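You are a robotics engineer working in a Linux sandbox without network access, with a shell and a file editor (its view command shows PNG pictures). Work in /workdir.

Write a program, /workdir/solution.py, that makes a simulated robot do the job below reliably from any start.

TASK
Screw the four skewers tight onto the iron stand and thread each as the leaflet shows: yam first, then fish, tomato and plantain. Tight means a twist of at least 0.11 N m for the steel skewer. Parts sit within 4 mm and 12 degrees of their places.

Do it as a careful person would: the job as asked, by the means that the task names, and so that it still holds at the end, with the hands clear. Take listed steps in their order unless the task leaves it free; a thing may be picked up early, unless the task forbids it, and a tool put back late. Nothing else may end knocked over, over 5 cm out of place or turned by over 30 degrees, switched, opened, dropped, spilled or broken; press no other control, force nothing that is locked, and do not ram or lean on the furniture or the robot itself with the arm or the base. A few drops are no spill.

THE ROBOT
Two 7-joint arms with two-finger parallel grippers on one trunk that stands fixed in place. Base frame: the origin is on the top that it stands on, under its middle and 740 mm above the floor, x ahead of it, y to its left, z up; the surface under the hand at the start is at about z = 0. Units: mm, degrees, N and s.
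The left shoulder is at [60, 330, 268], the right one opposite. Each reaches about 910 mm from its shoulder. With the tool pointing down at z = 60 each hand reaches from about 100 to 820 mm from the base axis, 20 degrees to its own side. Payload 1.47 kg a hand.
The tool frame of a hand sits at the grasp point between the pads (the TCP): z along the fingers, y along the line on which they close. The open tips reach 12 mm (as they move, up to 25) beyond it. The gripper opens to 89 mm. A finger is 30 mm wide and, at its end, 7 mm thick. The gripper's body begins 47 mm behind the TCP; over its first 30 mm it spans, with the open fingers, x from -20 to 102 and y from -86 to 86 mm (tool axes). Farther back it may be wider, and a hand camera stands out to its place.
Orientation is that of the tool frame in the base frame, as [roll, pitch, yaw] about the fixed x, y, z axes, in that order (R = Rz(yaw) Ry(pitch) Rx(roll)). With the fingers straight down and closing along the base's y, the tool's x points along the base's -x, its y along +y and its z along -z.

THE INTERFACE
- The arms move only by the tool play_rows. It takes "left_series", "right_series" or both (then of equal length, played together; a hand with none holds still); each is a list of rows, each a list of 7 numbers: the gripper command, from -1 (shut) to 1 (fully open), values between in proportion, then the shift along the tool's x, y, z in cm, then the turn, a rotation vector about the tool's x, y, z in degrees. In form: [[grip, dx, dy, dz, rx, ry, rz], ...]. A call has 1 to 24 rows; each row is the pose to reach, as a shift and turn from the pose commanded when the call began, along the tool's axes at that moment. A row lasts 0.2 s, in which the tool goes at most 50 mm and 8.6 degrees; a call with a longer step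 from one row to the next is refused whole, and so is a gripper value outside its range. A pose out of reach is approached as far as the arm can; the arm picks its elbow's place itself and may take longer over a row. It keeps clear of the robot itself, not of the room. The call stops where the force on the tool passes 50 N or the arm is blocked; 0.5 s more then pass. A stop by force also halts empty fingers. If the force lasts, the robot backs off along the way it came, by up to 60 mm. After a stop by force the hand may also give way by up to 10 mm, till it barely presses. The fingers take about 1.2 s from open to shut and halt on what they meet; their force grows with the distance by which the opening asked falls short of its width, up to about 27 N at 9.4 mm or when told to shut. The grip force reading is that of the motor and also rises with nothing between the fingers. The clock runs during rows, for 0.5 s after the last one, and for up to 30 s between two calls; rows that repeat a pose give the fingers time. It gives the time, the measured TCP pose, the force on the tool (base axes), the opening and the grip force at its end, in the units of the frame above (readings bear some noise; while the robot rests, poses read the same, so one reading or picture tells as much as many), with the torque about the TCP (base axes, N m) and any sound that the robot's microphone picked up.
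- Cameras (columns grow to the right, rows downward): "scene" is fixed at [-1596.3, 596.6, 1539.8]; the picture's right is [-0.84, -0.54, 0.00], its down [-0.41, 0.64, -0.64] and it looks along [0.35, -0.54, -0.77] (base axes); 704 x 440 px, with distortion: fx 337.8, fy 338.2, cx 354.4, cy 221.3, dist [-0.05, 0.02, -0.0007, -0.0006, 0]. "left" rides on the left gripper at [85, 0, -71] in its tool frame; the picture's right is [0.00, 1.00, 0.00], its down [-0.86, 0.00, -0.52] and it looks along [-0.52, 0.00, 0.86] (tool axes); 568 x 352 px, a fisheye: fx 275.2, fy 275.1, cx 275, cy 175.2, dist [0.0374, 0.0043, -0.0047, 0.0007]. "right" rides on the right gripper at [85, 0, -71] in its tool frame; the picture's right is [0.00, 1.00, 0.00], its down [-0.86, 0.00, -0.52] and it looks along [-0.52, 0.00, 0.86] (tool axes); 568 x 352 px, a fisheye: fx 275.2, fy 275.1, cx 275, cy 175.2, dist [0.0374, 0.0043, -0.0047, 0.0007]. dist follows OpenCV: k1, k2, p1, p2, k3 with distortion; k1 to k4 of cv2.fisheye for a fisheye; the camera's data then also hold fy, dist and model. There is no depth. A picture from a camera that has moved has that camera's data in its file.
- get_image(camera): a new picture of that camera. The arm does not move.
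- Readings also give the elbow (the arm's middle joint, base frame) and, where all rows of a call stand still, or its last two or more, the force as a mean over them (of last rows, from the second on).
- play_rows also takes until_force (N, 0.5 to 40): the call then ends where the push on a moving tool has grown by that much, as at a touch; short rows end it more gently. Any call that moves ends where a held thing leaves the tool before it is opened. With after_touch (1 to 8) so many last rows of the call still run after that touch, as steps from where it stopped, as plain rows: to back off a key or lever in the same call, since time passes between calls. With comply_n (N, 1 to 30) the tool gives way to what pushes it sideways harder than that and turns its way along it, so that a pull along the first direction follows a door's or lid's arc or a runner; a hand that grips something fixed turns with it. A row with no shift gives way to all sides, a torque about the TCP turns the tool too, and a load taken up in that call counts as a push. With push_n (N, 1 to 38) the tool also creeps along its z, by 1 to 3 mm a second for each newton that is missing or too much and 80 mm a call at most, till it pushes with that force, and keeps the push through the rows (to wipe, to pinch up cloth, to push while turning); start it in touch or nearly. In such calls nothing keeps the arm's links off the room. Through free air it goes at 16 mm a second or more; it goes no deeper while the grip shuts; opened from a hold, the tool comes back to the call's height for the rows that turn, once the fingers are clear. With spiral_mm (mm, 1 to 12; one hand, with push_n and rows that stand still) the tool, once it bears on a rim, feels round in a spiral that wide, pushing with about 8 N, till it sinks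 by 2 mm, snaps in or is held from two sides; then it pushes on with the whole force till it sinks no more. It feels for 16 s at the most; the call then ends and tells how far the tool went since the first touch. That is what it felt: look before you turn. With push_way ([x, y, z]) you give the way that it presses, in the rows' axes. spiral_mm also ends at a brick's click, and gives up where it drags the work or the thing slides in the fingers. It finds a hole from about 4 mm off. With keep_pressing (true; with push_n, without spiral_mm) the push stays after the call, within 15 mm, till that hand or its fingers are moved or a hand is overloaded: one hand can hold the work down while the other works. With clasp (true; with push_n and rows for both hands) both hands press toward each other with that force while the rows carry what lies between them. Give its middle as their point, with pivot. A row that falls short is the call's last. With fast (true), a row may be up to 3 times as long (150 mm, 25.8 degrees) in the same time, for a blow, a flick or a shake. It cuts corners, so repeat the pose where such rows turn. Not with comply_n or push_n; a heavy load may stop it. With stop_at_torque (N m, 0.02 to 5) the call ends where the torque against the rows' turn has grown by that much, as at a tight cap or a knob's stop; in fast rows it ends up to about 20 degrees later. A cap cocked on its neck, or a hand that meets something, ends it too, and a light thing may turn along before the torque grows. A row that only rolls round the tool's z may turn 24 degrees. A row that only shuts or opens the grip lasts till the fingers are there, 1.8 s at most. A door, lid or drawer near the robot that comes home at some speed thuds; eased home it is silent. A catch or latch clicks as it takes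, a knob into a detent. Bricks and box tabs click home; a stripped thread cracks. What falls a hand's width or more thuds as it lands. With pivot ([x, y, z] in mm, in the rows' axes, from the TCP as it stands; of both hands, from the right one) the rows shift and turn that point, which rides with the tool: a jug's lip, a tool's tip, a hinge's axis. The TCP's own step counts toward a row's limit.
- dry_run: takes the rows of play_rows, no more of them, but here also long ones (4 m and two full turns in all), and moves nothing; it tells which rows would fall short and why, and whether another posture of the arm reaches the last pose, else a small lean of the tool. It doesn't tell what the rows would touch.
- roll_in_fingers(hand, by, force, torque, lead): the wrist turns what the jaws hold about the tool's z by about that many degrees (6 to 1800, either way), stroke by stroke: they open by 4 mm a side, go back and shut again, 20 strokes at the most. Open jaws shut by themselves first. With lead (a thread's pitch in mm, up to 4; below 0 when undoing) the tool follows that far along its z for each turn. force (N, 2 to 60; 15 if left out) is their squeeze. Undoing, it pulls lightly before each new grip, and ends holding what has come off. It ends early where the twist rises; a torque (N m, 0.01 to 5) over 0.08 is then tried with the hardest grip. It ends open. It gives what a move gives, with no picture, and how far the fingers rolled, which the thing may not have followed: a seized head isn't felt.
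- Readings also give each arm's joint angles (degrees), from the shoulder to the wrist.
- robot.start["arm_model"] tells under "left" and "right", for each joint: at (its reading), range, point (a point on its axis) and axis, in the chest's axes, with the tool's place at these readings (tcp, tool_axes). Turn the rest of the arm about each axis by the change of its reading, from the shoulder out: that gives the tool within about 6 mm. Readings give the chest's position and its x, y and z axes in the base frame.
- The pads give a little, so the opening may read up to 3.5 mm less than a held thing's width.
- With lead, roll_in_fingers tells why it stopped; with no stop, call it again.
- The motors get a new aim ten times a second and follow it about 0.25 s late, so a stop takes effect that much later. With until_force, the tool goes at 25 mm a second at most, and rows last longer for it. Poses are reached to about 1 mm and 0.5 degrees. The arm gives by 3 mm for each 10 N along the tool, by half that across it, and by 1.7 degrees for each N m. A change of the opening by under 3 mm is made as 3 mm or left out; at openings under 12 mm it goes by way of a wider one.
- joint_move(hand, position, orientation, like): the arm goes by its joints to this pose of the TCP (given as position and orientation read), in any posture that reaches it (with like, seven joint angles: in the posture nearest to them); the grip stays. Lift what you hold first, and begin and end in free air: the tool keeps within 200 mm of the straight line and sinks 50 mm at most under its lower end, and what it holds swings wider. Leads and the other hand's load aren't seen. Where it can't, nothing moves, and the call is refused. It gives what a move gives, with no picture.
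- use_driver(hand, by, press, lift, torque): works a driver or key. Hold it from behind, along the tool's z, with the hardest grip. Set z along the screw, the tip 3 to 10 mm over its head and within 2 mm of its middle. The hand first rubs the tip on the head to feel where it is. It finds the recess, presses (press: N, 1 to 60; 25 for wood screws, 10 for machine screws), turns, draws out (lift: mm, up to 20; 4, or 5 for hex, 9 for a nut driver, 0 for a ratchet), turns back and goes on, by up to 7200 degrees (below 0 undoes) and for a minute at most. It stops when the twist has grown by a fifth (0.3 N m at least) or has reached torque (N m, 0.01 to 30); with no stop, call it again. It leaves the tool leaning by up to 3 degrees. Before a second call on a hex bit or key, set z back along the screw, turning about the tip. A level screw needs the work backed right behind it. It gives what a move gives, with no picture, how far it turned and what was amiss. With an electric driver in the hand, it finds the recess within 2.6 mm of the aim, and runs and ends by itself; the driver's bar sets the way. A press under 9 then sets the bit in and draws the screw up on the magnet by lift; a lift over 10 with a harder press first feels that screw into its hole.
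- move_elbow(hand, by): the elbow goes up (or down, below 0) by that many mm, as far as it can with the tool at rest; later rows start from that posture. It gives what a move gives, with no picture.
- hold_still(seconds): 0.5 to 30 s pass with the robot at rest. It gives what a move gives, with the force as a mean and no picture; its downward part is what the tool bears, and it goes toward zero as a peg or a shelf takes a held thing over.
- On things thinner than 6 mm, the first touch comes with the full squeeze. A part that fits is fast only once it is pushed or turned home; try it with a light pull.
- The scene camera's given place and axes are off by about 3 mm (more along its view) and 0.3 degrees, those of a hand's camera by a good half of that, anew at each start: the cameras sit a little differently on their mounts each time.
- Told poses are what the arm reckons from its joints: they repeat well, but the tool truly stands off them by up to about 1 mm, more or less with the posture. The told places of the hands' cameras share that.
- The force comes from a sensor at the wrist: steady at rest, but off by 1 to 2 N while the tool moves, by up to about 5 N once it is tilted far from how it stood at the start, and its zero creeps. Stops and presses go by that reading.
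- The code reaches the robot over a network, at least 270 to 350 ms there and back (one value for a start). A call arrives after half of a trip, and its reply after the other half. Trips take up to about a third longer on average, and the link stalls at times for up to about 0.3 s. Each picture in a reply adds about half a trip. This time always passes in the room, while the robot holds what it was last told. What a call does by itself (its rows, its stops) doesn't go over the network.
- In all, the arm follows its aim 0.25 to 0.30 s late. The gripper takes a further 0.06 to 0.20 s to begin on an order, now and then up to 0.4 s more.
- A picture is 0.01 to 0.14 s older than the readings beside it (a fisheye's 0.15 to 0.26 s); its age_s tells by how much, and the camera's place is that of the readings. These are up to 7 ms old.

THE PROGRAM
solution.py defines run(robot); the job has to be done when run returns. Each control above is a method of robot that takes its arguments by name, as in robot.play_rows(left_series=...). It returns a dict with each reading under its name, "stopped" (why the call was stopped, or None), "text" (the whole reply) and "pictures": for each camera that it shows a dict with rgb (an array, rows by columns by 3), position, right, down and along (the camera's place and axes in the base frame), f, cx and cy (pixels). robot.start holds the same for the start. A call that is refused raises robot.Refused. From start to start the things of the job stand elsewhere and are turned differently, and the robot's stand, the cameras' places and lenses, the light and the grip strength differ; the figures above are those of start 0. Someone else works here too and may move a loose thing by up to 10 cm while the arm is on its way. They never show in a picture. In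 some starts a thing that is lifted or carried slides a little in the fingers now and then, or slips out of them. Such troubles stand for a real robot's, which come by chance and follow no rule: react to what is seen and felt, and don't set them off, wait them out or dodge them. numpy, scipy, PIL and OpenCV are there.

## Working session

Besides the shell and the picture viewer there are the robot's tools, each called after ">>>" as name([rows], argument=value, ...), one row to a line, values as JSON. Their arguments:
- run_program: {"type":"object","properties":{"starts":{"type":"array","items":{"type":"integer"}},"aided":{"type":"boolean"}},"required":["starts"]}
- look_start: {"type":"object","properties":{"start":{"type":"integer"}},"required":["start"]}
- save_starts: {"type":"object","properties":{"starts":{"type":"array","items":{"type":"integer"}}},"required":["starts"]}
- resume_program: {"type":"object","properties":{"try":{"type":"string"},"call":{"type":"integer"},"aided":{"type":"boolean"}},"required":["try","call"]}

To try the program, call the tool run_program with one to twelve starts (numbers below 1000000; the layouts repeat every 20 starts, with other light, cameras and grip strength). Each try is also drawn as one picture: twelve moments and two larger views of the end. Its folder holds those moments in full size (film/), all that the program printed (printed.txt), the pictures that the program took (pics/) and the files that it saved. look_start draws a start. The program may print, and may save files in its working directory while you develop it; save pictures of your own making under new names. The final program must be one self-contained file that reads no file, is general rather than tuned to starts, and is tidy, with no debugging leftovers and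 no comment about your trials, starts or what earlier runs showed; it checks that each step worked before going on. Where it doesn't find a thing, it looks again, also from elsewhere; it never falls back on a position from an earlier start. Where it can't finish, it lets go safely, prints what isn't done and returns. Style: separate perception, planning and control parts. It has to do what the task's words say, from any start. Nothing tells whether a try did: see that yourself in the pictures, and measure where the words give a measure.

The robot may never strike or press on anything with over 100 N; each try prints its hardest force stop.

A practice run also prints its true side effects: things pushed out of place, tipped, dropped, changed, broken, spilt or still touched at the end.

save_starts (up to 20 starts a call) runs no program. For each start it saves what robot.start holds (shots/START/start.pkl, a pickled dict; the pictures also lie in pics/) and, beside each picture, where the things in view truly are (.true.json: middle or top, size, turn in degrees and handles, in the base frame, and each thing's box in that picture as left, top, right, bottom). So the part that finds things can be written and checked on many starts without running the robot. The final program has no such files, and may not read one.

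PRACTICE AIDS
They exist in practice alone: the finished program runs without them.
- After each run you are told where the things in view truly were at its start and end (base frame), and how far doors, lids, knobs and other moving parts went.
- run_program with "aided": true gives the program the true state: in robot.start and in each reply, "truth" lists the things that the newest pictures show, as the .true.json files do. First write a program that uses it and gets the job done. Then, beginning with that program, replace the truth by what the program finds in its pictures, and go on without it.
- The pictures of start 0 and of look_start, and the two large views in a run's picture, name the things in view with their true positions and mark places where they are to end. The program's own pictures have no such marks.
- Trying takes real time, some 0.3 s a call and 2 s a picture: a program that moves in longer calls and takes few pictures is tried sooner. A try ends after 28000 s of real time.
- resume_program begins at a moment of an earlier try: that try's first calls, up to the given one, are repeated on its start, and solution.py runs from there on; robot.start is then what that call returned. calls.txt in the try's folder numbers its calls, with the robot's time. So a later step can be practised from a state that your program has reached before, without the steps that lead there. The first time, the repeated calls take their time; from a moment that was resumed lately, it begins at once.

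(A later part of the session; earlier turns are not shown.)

>>> run_program(starts=[420,421,422,423,425,427,429,430,431,432], aided=true)

```text
start 420: the program ran to its end; ended at 1280 s after 715 calls; force stops 0; side effects: none; picture: runs/019_start420/film.png
truly, at the start (base frame, mm): iron skewer stand middle [247.0, -154.0, 13.0], turned -84.0 degrees; yam chunk middle [209.0, 202.0, 15.0], turned -90.0 degrees; fish chunk middle [198.0, -312.0, 15.0], turned -90.0 degrees; cherry tomato middle [198.0, -378.0, 17.0], turned -90.0 degrees; plantain chunk middle [273.0, 202.0, 14.0], turned -90.0 degrees; yam chunk middle [209.0, 144.0, 15.0], turned -90.0 degrees; fish chunk middle [256.0, -312.0, 15.0], turned -90.0 degrees; cherry tomato middle [256.0, -378.0, 17.0], turned -90.0 degrees; plantain chunk middle [273.0, 144.0, 14.0], turned -90.0 degrees; yam chunk middle [209.0, 86.0, 15.0], turned -90.0 degrees; fish chunk middle [314.0, -312.0, 15.0], turned -90.0 degrees; cherry tomato middle [314.0, -378.0, 17.0], turned -90.0 degrees; plantain chunk middle [273.0, 86.0, 14.0], turned -90.0 degrees; yam chunk middle [209.0, 28.0, 15.0], turned -90.0 degrees; fish chunk middle [372.0, -312.0, 15.0], turned -90.0 degrees; cherry tomato middle [372.0, -378.0, 17.0], turned -90.0 degrees
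truly, at the end (base frame, mm): iron skewer stand middle [247.0, -154.0, 13.0], turned -84.0 degrees; yam chunk middle [281.0, -111.0, 43.0], turned -83.0 degrees; fish chunk middle [282.0, -111.0, 65.0], turned -85.0 degrees; cherry tomato middle [281.0, -111.0, 88.0], turned -85.0 degrees; plantain chunk middle [282.0, -112.0, 110.0], turned -85.0 degrees; yam chunk middle [204.0, -120.0, 43.0], turned -82.0 degrees; fish chunk middle [204.0, -120.0, 65.0], turned -87.0 degrees; cherry tomato middle [204.0, -119.0, 88.0], turned -84.0 degrees; plantain chunk middle [290.0, -189.0, 110.0], turned -84.0 degrees; plantain chunk middle [212.0, -198.0, 110.0], turned -85.0 degrees; yam chunk middle [212.0, -197.0, 43.0], turned -84.0 degrees; fish chunk middle [212.0, -197.0, 65.0], turned -82.0 degrees; cherry tomato middle [212.0, -196.0, 88.0], turned -84.0 degrees; plantain chunk middle [204.0, -119.0, 110.0], turned -43.0 degrees; steel skewer middle [282.0, -111.0, 78.0], turned -90.0 degrees; steel skewer middle [204.0, -119.0, 78.0], turned -90.0 degrees
Setback: the left hand stopped in row 3 (left hand): the held thing left the tool; the commanded pose is now the measured one.
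Setback: the fingers closed on no plantain.
Done. The skewers took 0.25, 0.18, 0.19, 0.21 N m.

start 421: the program ran to its end; ended at 1198 s after 639 calls; force stops 0; side effects: none; picture: runs/019_start421/film.png
truly, at the start (base frame, mm): iron skewer stand middle [351.0, -168.0, 13.0], turned -90.0 degrees; yam chunk middle [259.0, 152.0, 15.0], turned -90.0 degrees; fish chunk middle [248.0, -362.0, 15.0], turned -90.0 degrees; cherry tomato middle [248.0, -428.0, 17.0], turned -90.0 degrees; plantain chunk middle [323.0, 152.0, 14.0], turned -90.0 degrees; yam chunk middle [259.0, 94.0, 15.0], turned -90.0 degrees; fish chunk middle [306.0, -362.0, 15.0], turned -90.0 degrees; cherry tomato middle [306.0, -428.0, 17.0], turned -90.0 degrees; plantain chunk middle [323.0, 94.0, 14.0], turned -90.0 degrees; yam chunk middle [259.0, 36.0, 15.0], turned -90.0 degrees; fish chunk middle [364.0, -362.0, 15.0], turned -90.0 degrees; cherry tomato middle [364.0, -428.0, 17.0], turned -90.0 degrees; plantain chunk middle [323.0, 36.0, 14.0], turned -90.0 degrees; yam chunk middle [259.0, -22.0, 15.0], turned -90.0 degrees; fish chunk middle [422.0, -362.0, 15.0], turned -90.0 degrees; cherry tomato middle [422.0, -428.0, 17.0], turned -90.0 degrees
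truly, at the end (base frame, mm): iron skewer stand middle [350.0, -169.0, 13.0], turned -90.0 degrees; yam chunk middle [389.0, -130.0, 43.0], turned -89.0 degrees; fish chunk middle [389.0, -129.0, 65.0], turned -89.0 degrees; cherry tomato middle [389.0, -129.0, 88.0], turned -90.0 degrees; plantain chunk middle [311.0, -131.0, 110.0], turned -89.0 degrees; plantain chunk middle [389.0, -209.0, 110.0], turned -89.0 degrees; yam chunk middle [390.0, -208.0, 43.0], turned -89.0 degrees; fish chunk middle [390.0, -208.0, 65.0], turned -89.0 degrees; cherry tomato middle [390.0, -208.0, 88.0], turned -89.0 degrees; plantain chunk middle [312.0, -209.0, 110.0], turned -89.0 degrees; yam chunk middle [311.0, -208.0, 43.0], turned -90.0 degrees; fish chunk middle [312.0, -209.0, 65.0], turned -85.0 degrees; cherry tomato middle [312.0, -208.0, 88.0], turned -89.0 degrees; plantain chunk middle [389.0, -131.0, 110.0], turned -134.0 degrees; steel skewer middle [389.0, -130.0, 78.0], turned -85.0 degrees; steel skewer middle [311.0, -130.0, 78.0], turned -90.0 degrees
Done. The skewers took 0.25, 0.21, 0.19, 0.17 N m.

start 422: the program ran to its end; ended at 923 s after 510 calls; force stops 0; side effects: none; picture: runs/019_start422/film.png
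truly, at the start (base frame, mm): iron skewer stand middle [306.0, -188.0, 13.0], turned -87.0 degrees; yam chunk middle [259.0, 152.0, 15.0], turned -90.0 degrees; fish chunk middle [246.0, -359.0, 15.0], turned -86.0 degrees; cherry tomato middle [251.0, -425.0, 17.0], turned -86.0 degrees; plantain chunk middle [323.0, 152.0, 14.0], turned -90.0 degrees; yam chunk middle [259.0, 94.0, 15.0], turned -90.0 degrees; fish chunk middle [304.0, -355.0, 15.0], turned -86.0 degrees; cherry tomato middle [309.0, -421.0, 17.0], turned -86.0 degrees; plantain chunk middle [323.0, 94.0, 14.0], turned -90.0 degrees; yam chunk middle [259.0, 36.0, 15.0], turned -90.0 degrees; fish chunk middle [362.0, -351.0, 15.0], turned -86.0 degrees; cherry tomato middle [367.0, -416.0, 17.0], turned -86.0 degrees; plantain chunk middle [341.0, 34.0, 14.0], turned 171.0 degrees; yam chunk middle [259.0, -22.0, 15.0], turned -90.0 degrees; fish chunk middle [420.0, -346.0, 15.0], turned -86.0 degrees; cherry tomato middle [425.0, -412.0, 17.0], turned -86.0 degrees
truly, at the end (base frame, mm): iron skewer stand middle [307.0, -187.0, 13.0], turned -87.0 degrees; yam chunk middle [344.0, -146.0, 43.0], turned -87.0 degrees; fish chunk middle [246.0, -359.0, 15.0], turned -86.0 degrees; cherry tomato middle [251.0, -425.0, 17.0], turned -86.0 degrees; plantain chunk middle [323.0, 152.0, 14.0], turned -90.0 degrees; yam chunk middle [266.0, -150.0, 47.0], turned -78.0 degrees; fish chunk middle [304.0, -355.0, 15.0], turned -86.0 degrees; cherry tomato middle [309.0, -421.0, 17.0], turned -86.0 degrees; plantain chunk middle [323.0, 94.0, 14.0], turned -90.0 degrees; yam chunk middle [277.0, -126.0, 23.0], turned 178.0 degrees; fish chunk middle [362.0, -351.0, 15.0], turned -86.0 degrees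; cherry tomato middle [367.0, -416.0, 17.0], turned -86.0 degrees; yam chunk middle [258.0, -180.0, 18.0], turned -58.0 degrees; fish chunk middle [266.0, -149.0, 69.0], turned -85.0 degrees; cherry tomato middle [266.0, -150.0, 92.0], turned -83.0 degrees; plantain chunk middle [266.0, -150.0, 115.0], turned -87.0 degrees
Setback: the left hand fell short of its pose.
Setback: the left hand fell short of its pose.
Setback: the left hand fell short of its pose.
Setback: the left hand fell short of its pose.
Setback: the left hand fell short of its pose.
Setback: the left hand fell short of its pose.
Setback: the left hand fell short of its pose.
Setback: the left hand fell short of its pose.
Setback: the left hand fell short of its pose.
Setback: the left hand fell short of its pose.
Setback: the left hand fell short of its pose.
Setback: the left hand fell short of its pose.
Setback: the left hand fell short of its pose.
Setback: the left hand fell short of its pose.
Setback: the left hand fell short of its pose.
Setback: the left hand fell short of its pose.
Setback: the left hand fell short of its pose.
Setback: the left hand fell short of its pose.
Setback: the left hand fell short of its pose.
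Setback: the left hand fell short of its pose.
Setback: the left hand fell short of its pose.
Setback: the left hand fell short of its pose.
Setback: the left hand fell short of its pose.
Setback: the left hand fell short of its pose.
Setback: the left hand fell short of its pose.
Setback: the left hand fell short of its pose.
Setback: the left hand fell short of its pose.
Setback: the left hand fell short of its pose.
Setback: the left hand fell short of its pose.
Setback: the left hand fell short of its pose.
Setback: the left hand fell short of its pose.
Setback: the left hand fell short of its pose.
Not done: skewer 1 lacks yam, fish, tomato, plantain; skewer 2 lacks yam, fish, tomato, plantain; skewer 4 lacks yam, fish, tomato, plantain.

start 423: the program ran to its end; ended at 1150 s after 629 calls; force stops 0; side effects: none; picture: runs/019_start423/film.png
truly, at the start (base frame, mm): iron skewer stand middle [302.0, -120.0, 13.0], turned -91.0 degrees; yam chunk middle [259.0, 202.0, 15.0], turned -90.0 degrees; fish chunk middle [252.0, -303.0, 15.0], turned -98.0 degrees; cherry tomato middle [243.0, -368.0, 17.0], turned -98.0 degrees; plantain chunk middle [323.0, 202.0, 14.0], turned -90.0 degrees; yam chunk middle [259.0, 144.0, 15.0], turned -90.0 degrees; fish chunk middle [310.0, -311.0, 15.0], turned -98.0 degrees; cherry tomato middle [300.0, -376.0, 17.0], turned -98.0 degrees; plantain chunk middle [323.0, 144.0, 14.0], turned -90.0 degrees; yam chunk middle [259.0, 86.0, 15.0], turned -90.0 degrees; fish chunk middle [367.0, -319.0, 15.0], turned -98.0 degrees; cherry tomato middle [358.0, -384.0, 17.0], turned -98.0 degrees; plantain chunk middle [323.0, 86.0, 14.0], turned -90.0 degrees; yam chunk middle [259.0, 28.0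, 15.0], turned -90.0 degrees; fish chunk middle [424.0, -327.0, 15.0], turned -98.0 degrees; cherry tomato middle [415.0, -392.0, 17.0], turned -98.0 degrees
truly, at the end (base frame, mm): iron skewer stand middle [302.0, -120.0, 13.0], turned -91.0 degrees; fish chunk middle [341.0, -82.0, 65.0], turned -92.0 degrees; cherry tomato middle [342.0, -82.0, 88.0], turned -101.0 degrees; plantain chunk middle [264.0, -79.0, 110.0], turned -93.0 degrees; yam chunk middle [340.0, -159.0, 43.0], turned -88.0 degrees; fish chunk middle [263.0, -80.0, 65.0], turned -91.0 degrees; plantain chunk middle [340.0, -160.0, 110.0], turned -92.0 degrees; yam chunk middle [262.0, -157.0, 43.0], turned -92.0 degrees; fish chunk middle [340.0, -159.0, 65.0], turned -91.0 degrees; cherry tomato middle [340.0, -159.0, 88.0], turned -100.0 degrees; plantain chunk middle [261.0, -157.0, 110.0], turned -91.0 degrees; yam chunk middle [342.0, -82.0, 43.0], turned -92.0 degrees; fish chunk middle [262.0, -158.0, 65.0], turned -91.0 degrees; cherry tomato middle [262.0, -157.0, 88.0], turned -101.0 degrees; plantain chunk middle [342.0, -82.0, 110.0], turned 133.0 degrees; steel skewer middle [342.0, -82.0, 78.0], turned -90.0 degrees
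Done. The skewers took 0.21, 0.17, 0.20, 0.18 N m.

start 425: the program ran to its end; ended at 1183 s after 657 calls; force stops 0; side effects: none; picture: runs/019_start425/film.png
truly, at the start (base frame, mm): iron skewer stand middle [324.0, -194.0, 13.0], turned -81.0 degrees; yam chunk middle [257.0, 154.0, 15.0], turned -89.0 degrees; fish chunk middle [251.0, -360.0, 15.0], turned -98.0 degrees; cherry tomato middle [242.0, -426.0, 17.0], turned -98.0 degrees; plantain chunk middle [321.0, 155.0, 14.0], turned -89.0 degrees; yam chunk middle [258.0, 96.0, 15.0], turned -89.0 degrees; fish chunk middle [309.0, -368.0, 15.0], turned -98.0 degrees; cherry tomato middle [300.0, -434.0, 17.0], turned -98.0 degrees; plantain chunk middle [322.0, 97.0, 14.0], turned -89.0 degrees; yam chunk middle [260.0, 38.0, 15.0], turned -89.0 degrees; fish chunk middle [366.0, -376.0, 15.0], turned -98.0 degrees; cherry tomato middle [357.0, -442.0, 17.0], turned -98.0 degrees; plantain chunk middle [341.0, 40.0, 14.0], turned 29.0 degrees; yam chunk middle [261.0, -20.0, 15.0], turned -89.0 degrees; fish chunk middle [424.0, -384.0, 15.0], turned -98.0 degrees; cherry tomato middle [415.0, -450.0, 17.0], turned -98.0 degrees
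truly, at the end (base frame, mm): iron skewer stand middle [324.0, -193.0, 13.0], turned -81.0 degrees; yam chunk middle [357.0, -148.0, 43.0], turned -84.0 degrees; fish chunk middle [357.0, -148.0, 65.0], turned -79.0 degrees; cherry tomato middle [356.0, -148.0, 88.0], turned -92.0 degrees; plantain chunk middle [356.0, -149.0, 110.0], turned -79.0 degrees; yam chunk middle [279.0, -160.0, 43.0], turned -77.0 degrees; fish chunk middle [279.0, -160.0, 65.0], turned -81.0 degrees; cherry tomato middle [279.0, -160.0, 88.0], turned -91.0 degrees; plantain chunk middle [279.0, -161.0, 110.0], turned -79.0 degrees; yam chunk middle [368.0, -226.0, 43.0], turned -83.0 degrees; plantain chunk middle [292.0, -237.0, 110.0], turned 39.0 degrees; yam chunk middle [291.0, -238.0, 43.0], turned -81.0 degrees; fish chunk middle [291.0, -238.0, 65.0], turned -82.0 degrees; cherry tomato middle [291.0, -238.0, 88.0], turned -91.0 degrees; plantain chunk middle [369.0, -225.0, 110.0], turned 46.0 degrees; steel skewer middle [356.0, -149.0, 78.0], turned -89.0 degrees
Setback: the fingers closed on no yam.
Done. The skewers took 0.27, 0.28, 0.26, 0.29 N m.

start 427: the program ran to its end; ended at 1299 s after 720 calls; force stops 0; side effects: none; picture: runs/019_start427/film.png
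truly, at the start (base frame, mm): iron skewer stand middle [267.0, -183.0, 13.0], turned 77.0 degrees; yam chunk middle [209.0, 152.0, 15.0], turned -90.0 degrees; fish chunk middle [196.0, -357.0, 15.0], turned -91.0 degrees; cherry tomato middle [195.0, -423.0, 17.0], turned -91.0 degrees; plantain chunk middle [273.0, 152.0, 14.0], turned -90.0 degrees; yam chunk middle [209.0, 94.0, 15.0], turned -90.0 degrees; fish chunk middle [254.0, -358.0, 15.0], turned -91.0 degrees; cherry tomato middle [252.0, -424.0, 17.0], turned -91.0 degrees; plantain chunk middle [273.0, 94.0, 14.0], turned -90.0 degrees; yam chunk middle [209.0, 36.0, 15.0], turned -90.0 degrees; fish chunk middle [312.0, -359.0, 15.0], turned -91.0 degrees; cherry tomato middle [310.0, -425.0, 17.0], turned -91.0 degrees; plantain chunk middle [273.0, 36.0, 14.0], turned -90.0 degrees; yam chunk middle [209.0, -22.0, 15.0], turned -90.0 degrees; fish chunk middle [370.0, -360.0, 15.0], turned -91.0 degrees; cherry tomato middle [368.0, -426.0, 17.0], turned -91.0 degrees
truly, at the end (base frame, mm): iron skewer stand middle [268.0, -180.0, 13.0], turned 76.0 degrees; yam chunk middle [239.0, -134.0, 43.0], turned -103.0 degrees; fish chunk middle [315.0, -152.0, 65.0], turned -105.0 degrees; cherry tomato middle [316.0, -151.0, 88.0], turned -105.0 degrees; plantain chunk middle [240.0, -134.0, 110.0], turned -103.0 degrees; yam chunk middle [297.0, -227.0, 43.0], turned -97.0 degrees; fish chunk middle [239.0, -133.0, 65.0], turned -111.0 degrees; cherry tomato middle [240.0, -133.0, 88.0], turned -111.0 degrees; plantain chunk middle [297.0, -227.0, 110.0], turned -104.0 degrees; yam chunk middle [221.0, -210.0, 43.0], turned -103.0 degrees; plantain chunk middle [221.0, -209.0, 110.0], turned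 -103.0 degrees; yam chunk middle [316.0, -151.0, 43.0], turned -103.0 degrees; fish chunk middle [221.0, -210.0, 65.0], turned -101.0 degrees; cherry tomato middle [221.0, -209.0, 88.0], turned -106.0 degrees; plantain chunk middle [315.0, -151.0, 110.0], turned 162.0 degrees; steel skewer middle [315.0, -152.0, 78.0], turned -85.0 degrees
Setback: the fingers closed on no fish.
Setback: the right hand stopped in row 1 (right hand): the held thing left the tool; the commanded pose is now the measured one.
Done. The skewers took 0.16, 0.18, 0.15, 0.26 N m.

start 429: the program ran to its end; ended at 1336 s after 705 calls; force stops 0; side effects: none; picture: runs/019_start429/film.png
truly, at the start (base frame, mm): iron skewer stand middle [248.0, -94.0, 13.0], turned -83.0 degrees; yam chunk middle [209.0, 252.0, 15.0], turned -90.0 degrees; fish chunk middle [198.0, -262.0, 15.0], turned -90.0 degrees; cherry tomato middle [198.0, -328.0, 17.0], turned -90.0 degrees; plantain chunk middle [273.0, 252.0, 14.0], turned -90.0 degrees; yam chunk middle [209.0, 194.0, 15.0], turned -90.0 degrees; fish chunk middle [256.0, -262.0, 15.0], turned -90.0 degrees; cherry tomato middle [256.0, -328.0, 17.0], turned -90.0 degrees; plantain chunk middle [273.0, 194.0, 14.0], turned -90.0 degrees; yam chunk middle [209.0, 136.0, 15.0], turned -90.0 degrees; fish chunk middle [314.0, -262.0, 15.0], turned -90.0 degrees; cherry tomato middle [314.0, -328.0, 17.0], turned -90.0 degrees; plantain chunk middle [273.0, 136.0, 14.0], turned -90.0 degrees; yam chunk middle [209.0, 78.0, 15.0], turned -90.0 degrees; fish chunk middle [372.0, -262.0, 15.0], turned -90.0 degrees; cherry tomato middle [372.0, -328.0, 17.0], turned -90.0 degrees
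truly, at the end (base frame, mm): iron skewer stand middle [248.0, -94.0, 13.0], turned -83.0 degrees; yam chunk middle [282.0, -50.0, 43.0], turned -83.0 degrees; fish chunk middle [282.0, -50.0, 65.0], turned -83.0 degrees; cherry tomato middle [283.0, -50.0, 88.0], turned -83.0 degrees; plantain chunk middle [283.0, -50.0, 110.0], turned -83.0 degrees; yam chunk middle [206.0, -60.0, 43.0], turned -79.0 degrees; fish chunk middle [205.0, -60.0, 65.0], turned -85.0 degrees; cherry tomato middle [205.0, -59.0, 88.0], turned -83.0 degrees; plantain chunk middle [292.0, -127.0, 110.0], turned -82.0 degrees; yam chunk middle [292.0, -128.0, 43.0], turned -83.0 degrees; fish chunk middle [292.0, -128.0, 65.0], turned -54.0 degrees; plantain chunk middle [215.0, -137.0, 110.0], turned -82.0 degrees; yam chunk middle [214.0, -137.0, 43.0], turned -76.0 degrees; fish chunk middle [214.0, -138.0, 65.0], turned -81.0 degrees; cherry tomato middle [214.0, -136.0, 88.0], turned -84.0 degrees; plantain chunk middle [205.0, -60.0, 110.0], turned -112.0 degrees
Done. The skewers took 0.18, 0.21, 0.27, 0.23 N m.

start 430: the program ran to its end; ended at 1337 s after 834 calls; force stops 0; side effects: none; picture: runs/019_start430/film.png
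truly, at the start (base frame, mm): iron skewer stand middle [286.0, -172.0, 13.0], turned 93.0 degrees; yam chunk middle [259.0, 152.0, 15.0], turned -90.0 degrees; fish chunk middle [248.0, -366.0, 15.0], turned -93.0 degrees; cherry tomato middle [244.0, -432.0, 17.0], turned -93.0 degrees; plantain chunk middle [323.0, 152.0, 14.0], turned -90.0 degrees; yam chunk middle [259.0, 94.0, 15.0], turned -90.0 degrees; fish chunk middle [306.0, -369.0, 15.0], turned -93.0 degrees; cherry tomato middle [302.0, -435.0, 17.0], turned -93.0 degrees; plantain chunk middle [323.0, 94.0, 14.0], turned -90.0 degrees; yam chunk middle [259.0, 36.0, 15.0], turned -90.0 degrees; fish chunk middle [363.0, -372.0, 15.0], turned -93.0 degrees; cherry tomato middle [360.0, -438.0, 17.0], turned -93.0 degrees; plantain chunk middle [311.0, 23.0, 14.0], turned -68.0 degrees; yam chunk middle [259.0, -22.0, 15.0], turned -90.0 degrees; fish chunk middle [421.0, -375.0, 15.0], turned -93.0 degrees; cherry tomato middle [418.0, -441.0, 17.0], turned -93.0 degrees
truly, at the end (base frame, mm): iron skewer stand middle [286.0, -173.0, 13.0], turned 93.0 degrees; yam chunk middle [327.0, -209.0, 43.0], turned -87.0 degrees; fish chunk middle [248.0, -366.0, 15.0], turned -93.0 degrees; cherry tomato middle [244.0, -432.0, 17.0], turned -93.0 degrees; plantain chunk middle [327.0, -210.0, 110.0], turned -56.0 degrees; yam chunk middle [248.0, -213.0, 43.0], turned -78.0 degrees; fish chunk middle [245.0, -136.0, 65.0], turned -86.0 degrees; cherry tomato middle [244.0, -136.0, 88.0], turned -90.0 degrees; plantain chunk middle [249.0, -214.0, 110.0], turned -87.0 degrees; yam chunk middle [259.0, 37.0, 15.0], turned -90.0 degrees; fish chunk middle [327.0, -209.0, 65.0], turned -86.0 degrees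; cherry tomato middle [327.0, -209.0, 88.0], turned -90.0 degrees; plantain chunk middle [246.0, -136.0, 110.0], turned -96.0 degrees; yam chunk middle [245.0, -136.0, 43.0], turned -86.0 degrees; fish chunk middle [249.0, -213.0, 65.0], turned -87.0 degrees; cherry tomato middle [249.0, -213.0, 88.0], turned -90.0 degrees
A part is no longer where it was seen; looking for it again.
A part is no longer where it was seen; looking for it again.
A part is no longer where it was seen; looking for it again.
A part is no longer where it was seen; looking for it again.
A part is no longer where it was seen; looking for it again.
Setback: no loose skewer is in sight.
A part is no longer where it was seen; looking for it again.
A part is no longer where it was seen; looking for it again.
A part is no longer where it was seen; looking for it again.
A part is no longer where it was seen; looking for it again.
A part is no longer where it was seen; looking for it again.
A part is no longer where it was seen; looking for it again.
A part is no longer where it was seen; looking for it again.
A part is no longer where it was seen; looking for it again.
A part is no longer where it was seen; looking for it again.
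A part is no longer where it was seen; looking for it again.
Setback: no loose skewer is in sight.
A part is no longer where it was seen; looking for it again.
A part is no longer where it was seen; looking for it again.
A part is no longer where it was seen; looking for it again.
A part is no longer where it was seen; looking for it again.
A part is no longer where it was seen; looking for it again.
Setback: no loose skewer is in sight.
A part is no longer where it was seen; looking for it again.
A part is no longer where it was seen; looking for it again.
A part is no longer where it was seen; looking for it again.
A part is no longer where it was seen; looking for it again.
A part is no longer where it was seen; looking for it again.
Setback: no loose skewer is in sight.
A part is no longer where it was seen; looking for it again.
A part is no longer where it was seen; looking for it again.
A part is no longer where it was seen; looking for it again.
A part is no longer where it was seen; looking for it again.
A part is no longer where it was seen; looking for it again.
Setback: no loose skewer is in sight.
A part is no longer where it was seen; looking for it again.
A part is no longer where it was seen; looking for it again.
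A part is no longer where it was seen; looking for it again.
A part is no longer where it was seen; looking for it again.
A part is no longer where it was seen; looking for it again.
Setback: no loose skewer is in sight.
Setback: the fingers closed on no plantain.
Not done: skewer 4 is not on the stand.

start 431: the program ran to its end; ended at 1174 s after 676 calls; force stops 0; side effects: none; picture: runs/019_start431/film.png
truly, at the start (base frame, mm): iron skewer stand middle [365.0, -196.0, 13.0], turned -84.0 degrees; yam chunk middle [259.0, 152.0, 15.0], turned -90.0 degrees; fish chunk middle [246.0, -364.0, 15.0], turned -93.0 degrees; cherry tomato middle [243.0, -430.0, 17.0], turned -93.0 degrees; plantain chunk middle [323.0, 152.0, 14.0], turned -90.0 degrees; yam chunk middle [259.0, 94.0, 15.0], turned -90.0 degrees; fish chunk middle [304.0, -367.0, 15.0], turned -93.0 degrees; cherry tomato middle [301.0, -433.0, 17.0], turned -93.0 degrees; plantain chunk middle [323.0, 94.0, 14.0], turned -90.0 degrees; yam chunk middle [259.0, 36.0, 15.0], turned -90.0 degrees; fish chunk middle [362.0, -369.0, 15.0], turned -93.0 degrees; cherry tomato middle [359.0, -435.0, 17.0], turned -93.0 degrees; plantain chunk middle [323.0, 36.0, 14.0], turned -90.0 degrees; yam chunk middle [259.0, -22.0, 15.0], turned -90.0 degrees; fish chunk middle [420.0, -372.0, 15.0], turned -93.0 degrees; cherry tomato middle [417.0, -438.0, 17.0], turned -93.0 degrees
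truly, at the end (base frame, mm): iron skewer stand middle [365.0, -195.0, 13.0], turned -84.0 degrees; yam chunk middle [399.0, -152.0, 43.0], turned -84.0 degrees; fish chunk middle [399.0, -152.0, 65.0], turned -84.0 degrees; cherry tomato middle [399.0, -152.0, 88.0], turned -87.0 degrees; plantain chunk middle [399.0, -152.0, 110.0], turned -81.0 degrees; yam chunk middle [321.0, -160.0, 43.0], turned -79.0 degrees; fish chunk middle [322.0, -160.0, 65.0], turned -91.0 degrees; cherry tomato middle [322.0, -160.0, 88.0], turned -85.0 degrees; plantain chunk middle [321.0, -160.0, 110.0], turned -83.0 degrees; yam chunk middle [407.0, -229.0, 43.0], turned -84.0 degrees; fish chunk middle [407.0, -231.0, 65.0], turned -84.0 degrees; cherry tomato middle [408.0, -230.0, 88.0], turned -87.0 degrees; plantain chunk middle [408.0, -230.0, 110.0], turned -82.0 degrees; yam chunk middle [330.0, -238.0, 43.0], turned -84.0 degrees; fish chunk middle [330.0, -238.0, 65.0], turned -85.0 degrees; cherry tomato middle [330.0, -237.0, 88.0], turned -87.0 degrees
Done. The skewers took 0.22, 0.22, 0.18, 0.31 N m.

start 432: the program ran to its end; ended at 1236 s after 680 calls; force stops 0; side effects: none; picture: runs/019_start432/film.png
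truly, at the start (base frame, mm): iron skewer stand middle [265.0, -154.0, 13.0], turned -94.0 degrees; yam chunk middle [203.0, 201.0, 15.0], turned -90.0 degrees; fish chunk middle [198.0, -312.0, 15.0], turned -90.0 degrees; cherry tomato middle [198.0, -378.0, 17.0], turned -90.0 degrees; plantain chunk middle [267.0, 201.0, 14.0], turned -90.0 degrees; yam chunk middle [203.0, 143.0, 15.0], turned -90.0 degrees; fish chunk middle [256.0, -312.0, 15.0], turned -90.0 degrees; cherry tomato middle [256.0, -378.0, 17.0], turned -90.0 degrees; plantain chunk middle [267.0, 143.0, 14.0], turned -90.0 degrees; yam chunk middle [202.0, 85.0, 15.0], turned -90.0 degrees; fish chunk middle [314.0, -312.0, 15.0], turned -90.0 degrees; cherry tomato middle [314.0, -378.0, 17.0], turned -90.0 degrees; plantain chunk middle [266.0, 85.0, 14.0], turned -90.0 degrees; yam chunk middle [202.0, 27.0, 15.0], turned -90.0 degrees; fish chunk middle [372.0, -312.0, 15.0], turned -90.0 degrees; cherry tomato middle [372.0, -378.0, 17.0], turned -90.0 degrees
truly, at the end (base frame, mm): iron skewer stand middle [264.0, -154.0, 13.0], turned -94.0 degrees; yam chunk middle [306.0, -118.0, 43.0], turned -94.0 degrees; fish chunk middle [306.0, -118.0, 65.0], turned 84.0 degrees; cherry tomato middle [306.0, -117.0, 88.0], turned -93.0 degrees; plantain chunk middle [306.0, -117.0, 110.0], turned -95.0 degrees; yam chunk middle [228.0, -111.0, 43.0], turned -92.0 degrees; fish chunk middle [229.0, -112.0, 65.0], turned 86.0 degrees; cherry tomato middle [228.0, -111.0, 88.0], turned -94.0 degrees; plantain chunk middle [229.0, -113.0, 110.0], turned -95.0 degrees; plantain chunk middle [300.0, -196.0, 110.0], turned -94.0 degrees; yam chunk middle [223.0, -190.0, 43.0], turned -94.0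 degrees; fish chunk middle [223.0, -189.0, 65.0], turned -95.0 degrees; cherry tomato middle [223.0, -189.0, 88.0], turned -94.0 degrees; plantain chunk middle [222.0, -190.0, 110.0], turned -95.0 degrees; steel skewer middle [306.0, -118.0, 78.0], turned -86.0 degrees; steel skewer middle [228.0, -112.0, 78.0], turned -90.0 degrees
Done. The skewers took 0.22, 0.17, 0.17, 0.20 N m.
```

```bash
cd /workdir && ls && wc -l src/*.py dev/harness.py && cat build.sh && cat src/p0_head.py src/p1_view.py
```

```text
build.sh
dev
pics
runs
shots
solution.py
src
start0
   95 src/p0_head.py
  148 src/p1_view.py
  105 src/p2_stand.py
  156 src/p3_parts.py
  163 src/p4_plan.py
  143 src/p5_hand.py
  539 src/p6_job.py
   62 dev/harness.py
 1411 total
#!/bin/bash
# usage: build.sh [extra files appended]
cd /workdir; cat src/p*.py "$@" > solution.py; python3 -c "import ast;ast.parse(open('solution.py').read())"; wc -l solution.py
"""Screws four skewers onto the iron stand and threads yam, fish, tomato and plantain on each.

Units are mm, degrees, N and N m; places are in the robot's base frame unless said otherwise.
"""
from dataclasses import dataclass, field, replace
from functools import lru_cache

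import cv2
import numpy as np
from scipy import ndimage, optimize
from scipy.spatial.transform import Rotation

# ======================================================================================
# The things of the job
# ======================================================================================

TRAY_FLOOR = 4.0

RIM_RADIUS, RIM_HEIGHT = 92.0, 18.0
STUD_CIRCLE, STUD_TOP, BOSS_TOP = 55.0, 26.0, 16.0

SKEWER_LENGTH, ROD_RADIUS = 124.0, 2.5
FOOT_RADIUS, FOOT_HEIGHT = 11.0, 16.0
HOLE_RADIUS = 3.75
MOUNTED_TIP = BOSS_TOP + SKEWER_LENGTH


@dataclass(frozen=True)
class Food:
    name: str
    width: float
    height: float
    square: bool
    gentle_opening: float


YAM = Food("yam", 31.0, 22.0, True, 28.0)
FISH = Food("fish", 29.0, 21.0, True, 26.5)
TOMATO = Food("tomato", 29.0, 25.0, False, 26.3)
PLANTAIN = Food("plantain", 33.0, 20.0, False, 30.0)
LAYERS = (YAM, FISH, TOMATO, PLANTAIN)

# ======================================================================================
# Geometry
# ======================================================================================

UP = np.array([0.0, 0.0, 1.0])


def turn(axis, degrees):
    return Rotation.from_euler(axis, degrees, degrees=True).as_matrix()


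def hand_axes(yaw, lean=0.0):
    """Tool axes with the fingers down. A positive lean lifts the camera's side of the hand."""
    return turn("z", yaw) @ turn("y", lean) @ np.diag([-1.0, 1.0, -1.0])


def at(xy, z):
    return np.array([xy[0], xy[1], z], float)


def heading(degrees):
    radians = np.radians(degrees)
    return np.stack([np.cos(radians), np.sin(radians)], -1)


def bearing(vector):
    return float(np.degrees(np.arctan2(vector[1], vector[0])))


def wrap(degrees, period=360.0):
    return (degrees + period / 2) % period - period / 2


def apart(a, b):
    return float(np.hypot(a[0] - b[0], a[1] - b[1]))


def lifted(xy, z):
    """Points of any shape (..., 2) put at the height z."""
    xy = np.asarray(xy, float)
    return np.concatenate([xy, np.broadcast_to(z, xy.shape[:-1])[..., None]], -1)


def hand_boxes(gap):
    """The hand as boxes (low corner, high corner) in its tool frame; the first four are the fingers."""
    inner, outer, knuckle = gap / 2, gap / 2 + 12, 57 + gap / 3
    boxes = [((-15, inner, -22), (15, outer, 25)), ((-15, -outer, -22), (15, -inner, 25)),
             ((-19, inner, -60), (19, knuckle, -22)), ((-19, -knuckle, -60), (19, -inner, -22)),
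             ((-20, -52, -130), (33, 52, -47)), ((-55, -30, -118), (-20, 30, -82)),
             ((33, -25, -98), (112, 25, -62))]
    return np.array(boxes, float)


# ======================================================================================
# Perception
# ======================================================================================


def camera_axes(picture):
    return Rotation.from_matrix(np.array([picture[key] for key in ("right", "down", "along")], float)).as_matrix()


@dataclass
class Mount:
    """Where a camera rides on its hand: told place and axes in the tool frame, and their error (shift, turn)."""
    place: np.ndarray
    axes: np.ndarray
    error: np.ndarray = field(default_factory=lambda: np.zeros(6))


class View:
    """One picture of a hand's fisheye camera, tied to the pose and the opening of the hand at rest."""

    def __init__(self, picture, tcp, gap, mount):
        rgb = np.asarray(picture["rgb"], np.float32)
        self.grey = rgb.mean(2)
        self.logs = np.log(cv2.GaussianBlur(rgb, (0, 0), 0.7) + 6)
        self.red = np.ascontiguousarray(self.logs[..., 0])
        self.focal = np.array([picture["f"], picture["fy"]], float)
        self.middle = np.array([picture["cx"], picture["cy"]], float)
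        self.lens = np.array(picture["dist"], float)
        self.tcp, self.mount = np.array(tcp, float), mount
        self.tool_axes = camera_axes(picture).T @ mount.axes
        self.correct(mount.error)
        self.clear = self._clear_of_hand(gap)

    def correct(self, error):
        self.place = self.from_tool(self.mount.place + error[:3])
        self.axes = Rotation.from_rotvec(error[3:], degrees=True).as_matrix() @ self.mount.axes @ self.tool_axes.T

    def _bend(self, angle):
        return angle * (1 + angle ** 2 * np.polyval(self.lens[::-1], angle ** 2))

    def pixels(self, points):
        local = (points - self.place) @ self.axes.T
        radius = np.hypot(local[..., 0], local[..., 1]) + 1e-9
        scale = self._bend(np.minimum(np.arctan2(radius, local[..., 2]), 1.5)) / radius
        return local[..., :2] * scale[..., None] * self.focal + self.middle

    def rays(self, pixels):
        flat = (pixels - self.middle) / self.focal
        bent = np.hypot(flat[..., 0], flat[..., 1]) + 1e-9
        angle = bent
        for _ in range(8):
            angle = angle - (self._bend(angle) - bent) / 1.05
        return np.concatenate([flat * (np.sin(angle) / bent)[..., None], np.cos(angle)[..., None]], -1) @ self.axes

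    def on_level(self, pixels, z):
        """Where the rays of these pixels cross the height z."""
        rays = self.rays(pixels)
        return self.place[:2] + rays[..., :2] * ((z - self.place[2]) / rays[..., 2])[..., None]

    def from_tool(self, points):
        return self.tcp + points @ self.tool_axes.T

    def to_tool(self, points):
        return (points - self.tcp) @ self.tool_axes

    def _clear_of_hand(self, gap):
        clear = np.ones(self.grey.shape, np.uint8)
        for low, high in hand_boxes(gap)[:5]:
            grid = np.stack(np.meshgrid(*np.linspace(low, high, 5).T), -1).reshape(-1, 3)
            outline = cv2.convexHull(self.pixels(self.from_tool(grid)).astype(np.int32))
            cv2.fillConvexPoly(clear, outline, 0)
        rows, columns = np.indices(clear.shape)
        clear[np.hypot(columns - self.middle[0], rows - self.middle[1]) > 1.05 * self.focal[0]] = 0
        return cv2.erode(clear, np.ones((5, 5), np.uint8), borderValue=0).astype(np.float32)

    def sample(self, points, image):
        """The picture's values at these points, and whether each is in sight."""
        pixels = self.pixels(points).astype(np.float32)
        shape = pixels.shape[:-1]
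        pixels = pixels.reshape(-1, shape[-1], 2)
        values = cv2.remap(image, pixels, None, cv2.INTER_LINEAR, borderMode=cv2.BORDER_REPLICATE)
        seen = cv2.remap(self.clear, pixels, None, cv2.INTER_NEAREST) > 0.5
        return values.reshape(shape + image.shape[2:]), seen.reshape(shape)

    def level_map(self, centre, reach, z, step, image):
        """The picture laid flat on the height z round a centre: places, values, in sight."""
        offsets = np.arange(-round(reach / step), round(reach / step) + 1) * step
        places = np.stack(np.meshgrid(centre[0] + offsets, centre[1] + offsets, indexing="ij"), -1)
        return (places, *self.sample(lifted(places, z), image))


def peak_offset(values, index):
    """The sub-sample shift of a peak, from the parabola through it and its neighbours."""
    if not 0 < index < len(values) - 1:
        return 0.0
    before, top, after = values[index - 1:index + 2]
    return float(np.clip(0.5 * (after - before) / max(2 * top - before - after, 1e-9), -0.5, 0.5))


def ring_votes(view, image, near, reach, z, radii, soft, step):
    """For each place on a level, how much of a ring round it is lighter at the first radius than at the second."""
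    places, values, seen = view.level_map(near, reach + max(radii), z, step, image)
    directions = heading(np.arange(0, 360, 15 if max(radii) < 30 else 6))
    votes = np.zeros(seen.shape)
    for direction in directions:
        first, second = (tuple(-np.round(direction * radius / step).astype(int)) for radius in radii)
        contrast = np.roll(values, first, (0, 1)) - np.roll(values, second, (0, 1))
        votes += np.clip(contrast / soft, -1, 1) * (np.roll(seen, first, (0, 1)) & np.roll(seen, second, (0, 1)))
    votes[np.abs(places - near[:2]).max(-1) > reach] = -len(directions)
    return places, votes / len(directions)


def peaks(places, votes, least, window):
    """The places of the local maxima of at least this many votes, the best first."""
    votes = ndimage.gaussian_filter(votes, 0.6)
    top = (votes >= least) & (votes == ndimage.maximum_filter(votes, window))
    return places[top][np.argsort(-votes[top])]


def edge_step(view, image, outlines, normals, z, width=1.2):
    """Values just inside outlines (..., n, 2) less those just outside; zero where out of sight."""
    inner, inner_seen = view.sample(lifted(outlines - width * normals, z), image)
    outer, outer_seen = view.sample(lifted(outlines + width * normals, z), image)
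    seen = inner_seen & outer_seen
    return (inner - outer) * (seen if image.ndim == 2 else seen[..., None])


def climb(score, start, steps):
    """The best place, and its score, of a function that takes many places (n, d) at once; by ever finer grids."""
    best, steps = np.array(start, float), np.array(steps, float)
    grid = np.stack(np.meshgrid(*[np.arange(-3, 4)] * len(best)), -1).reshape(-1, len(best))
    for scale in (1.0, 0.33, 0.11):
        trials = best + grid * steps * scale
        scores = score(trials)
        best = trials[np.argmax(scores)]
    return best, float(scores.max())


def fit_disc(view, image, near, z, radius, soft):
    """The centre of a disc that is lighter than its surround, and how much of its outline shows (0 to 1)."""
    normals = heading(np.arange(0, 360, 7.5))

    def score(centres):
        return np.tanh(edge_step(view, image, centres[:, None] + radius * normals, normals, z) / soft).mean(1)

    return climb(score, near[:2], [0.9, 0.9])
```

```bash
cd /workdir && cat src/p2_stand.py
```

```text
# ---- the stand -----------------------------------------------------------------------


@dataclass
class Stand:
    centre: np.ndarray
    yaw: float

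    def stud(self, index):
        return self.centre + STUD_CIRCLE * heading(self.yaw + 45 + 90 * index)


def rim_pixels(view, centre):
    """Pixels of the rim's upper outer edge, wherever it borders on the lighter top."""
    directions = heading(np.arange(0, 360, 3.0))
    radii = RIM_RADIUS + np.arange(-9, 9.01, 0.25)
    grey, seen = view.sample(lifted(centre + directions[:, None] * radii[:, None], RIM_HEIGHT), view.grey)
    slope = ndimage.gaussian_filter1d(grey, 3, axis=1, order=1, mode="nearest")
    wall_hidden = directions @ (view.place[:2] - centre) < RIM_RADIUS
    edge = []
    for direction, profile, rise, usable in zip(directions, grey, slope, seen.all(1) & wall_hidden):
        index = 12 + int(np.argmax(rise[12:-12]))
        if usable and profile[index + 10:].mean() > 1.6 * profile[:index - 9].mean() + 6:
            edge.append(centre + direction * (radii[index] + 0.25 * peak_offset(rise, index)))
    return view.pixels(lifted(np.reshape(edge, (-1, 2)), RIM_HEIGHT))


def rim_misfit(view, pixels, centre):
    return np.linalg.norm(view.on_level(pixels, RIM_HEIGHT) - centre, axis=1) - RIM_RADIUS


def locate_stand(view, near, reach=12.0):
    """The centre of the stand from its rim, or None where too little of the rim shows."""
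    places, votes = ring_votes(view, view.red, near, reach, RIM_HEIGHT, (RIM_RADIUS + 6, RIM_RADIUS - 6), 0.6, 3.0)
    if votes.max() < 0.35:
        return None
    centre = places[np.unravel_index(np.argmax(votes), votes.shape)]
    for _ in range(2):
        pixels = rim_pixels(view, centre)
        if len(pixels) < 30:
            return None
        fit = optimize.least_squares(lambda x: rim_misfit(view, pixels, x[:2]) - x[2], [*centre, 0.0],
                                     loss="cauchy", f_scale=0.4)
        centre = fit.x[:2]
    return centre if np.sum(np.abs(fit.fun) < 1.0) >= 30 and abs(fit.x[2]) < 3.5 else None


def fit_camera_mount(views, near):
    """The camera's error on its mount and the stand's centre, from views of the rim with the hand turned."""
    rims = []
    for view in views:
        centre = locate_stand(view, near, 20.0)
        if centre is not None:
            rims.append((view, rim_pixels(view, centre)))
    if len(rims) < max(3, len(views) - 1):
        return None
    usual_error = np.array([2.5, 2.5, 2.5, 0.2, 0.2, 0.2])

    def misfit(x):
        for view, _ in rims:
            view.correct(x[2:])
        rim = np.concatenate([rim_misfit(view, pixels, x[:2]) for view, pixels in rims])
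        return np.concatenate([rim, 2.0 * x[2:] / usual_error])

    fit = optimize.least_squares(misfit, [*near, *np.zeros(6)], loss="soft_l1", f_scale=1.0)
    if np.median(np.abs(misfit(fit.x))) > 0.6:
        return None
    return fit.x[2:], fit.x[:2]


def stud_shine(view, studs):
    """How strongly a bare steel stud shows on the dark dish at each of these places (n, 2)."""
    rings = studs[:, None] + np.concatenate([radius * heading(np.arange(0, 360, 45)) for radius in (1.0, 2.5, 8.0)])
    shine = 0.0
    for z in np.linspace(BOSS_TOP + 3, STUD_TOP, 4):
        light, seen = view.sample(lifted(rings, z), view.red)
        shine += seen.all(1) * np.clip(light[:, :16] - np.median(light[:, 16:], 1)[:, None], 0, 0.8).mean(1)
    return shine / 2


def rod_edges(view, studs, lowest):
    """How strongly both edges of an upright rod show at each of these places (n, 2), from a height to its tip."""
    away = studs - view.place[:2]
    distance = np.linalg.norm(away, axis=1)
    across = (away / distance[:, None])[:, None, ::-1] * [1, -1]
    heights = np.linspace(lowest + 3, MOUNTED_TIP - 8, 16)
    edges = []
    for side in (across, -across):
        outline = np.repeat(studs[:, None] + ROD_RADIUS * side, len(heights), 1)
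        edges.append(np.tanh(np.linalg.norm(edge_step(view, view.logs, outline, side, heights), axis=-1) / 0.5))
    return np.minimum(*edges).mean(1) * np.clip(distance / 60, 0, 1)


def stand_yaw(views, centre, near, reach, stack_tops):
    """The stand's turn, and the evidence for it, from its bare studs (stack top None) and its skewers."""
    yaws = near + np.arange(-reach, reach + 0.01, 0.25)
    evidence = np.zeros(len(yaws))
    for view in views:
        for index, top in enumerate(stack_tops):
            studs = centre + STUD_CIRCLE * heading(yaws + 45 + 90 * index)
            evidence += stud_shine(view, studs) if top is None else rod_edges(view, studs, top)
    evidence = ndimage.gaussian_filter1d(evidence, 3, mode="nearest") / len(views)
    return float(yaws[np.argmax(evidence)]), float(evidence.max() - np.median(evidence))
```

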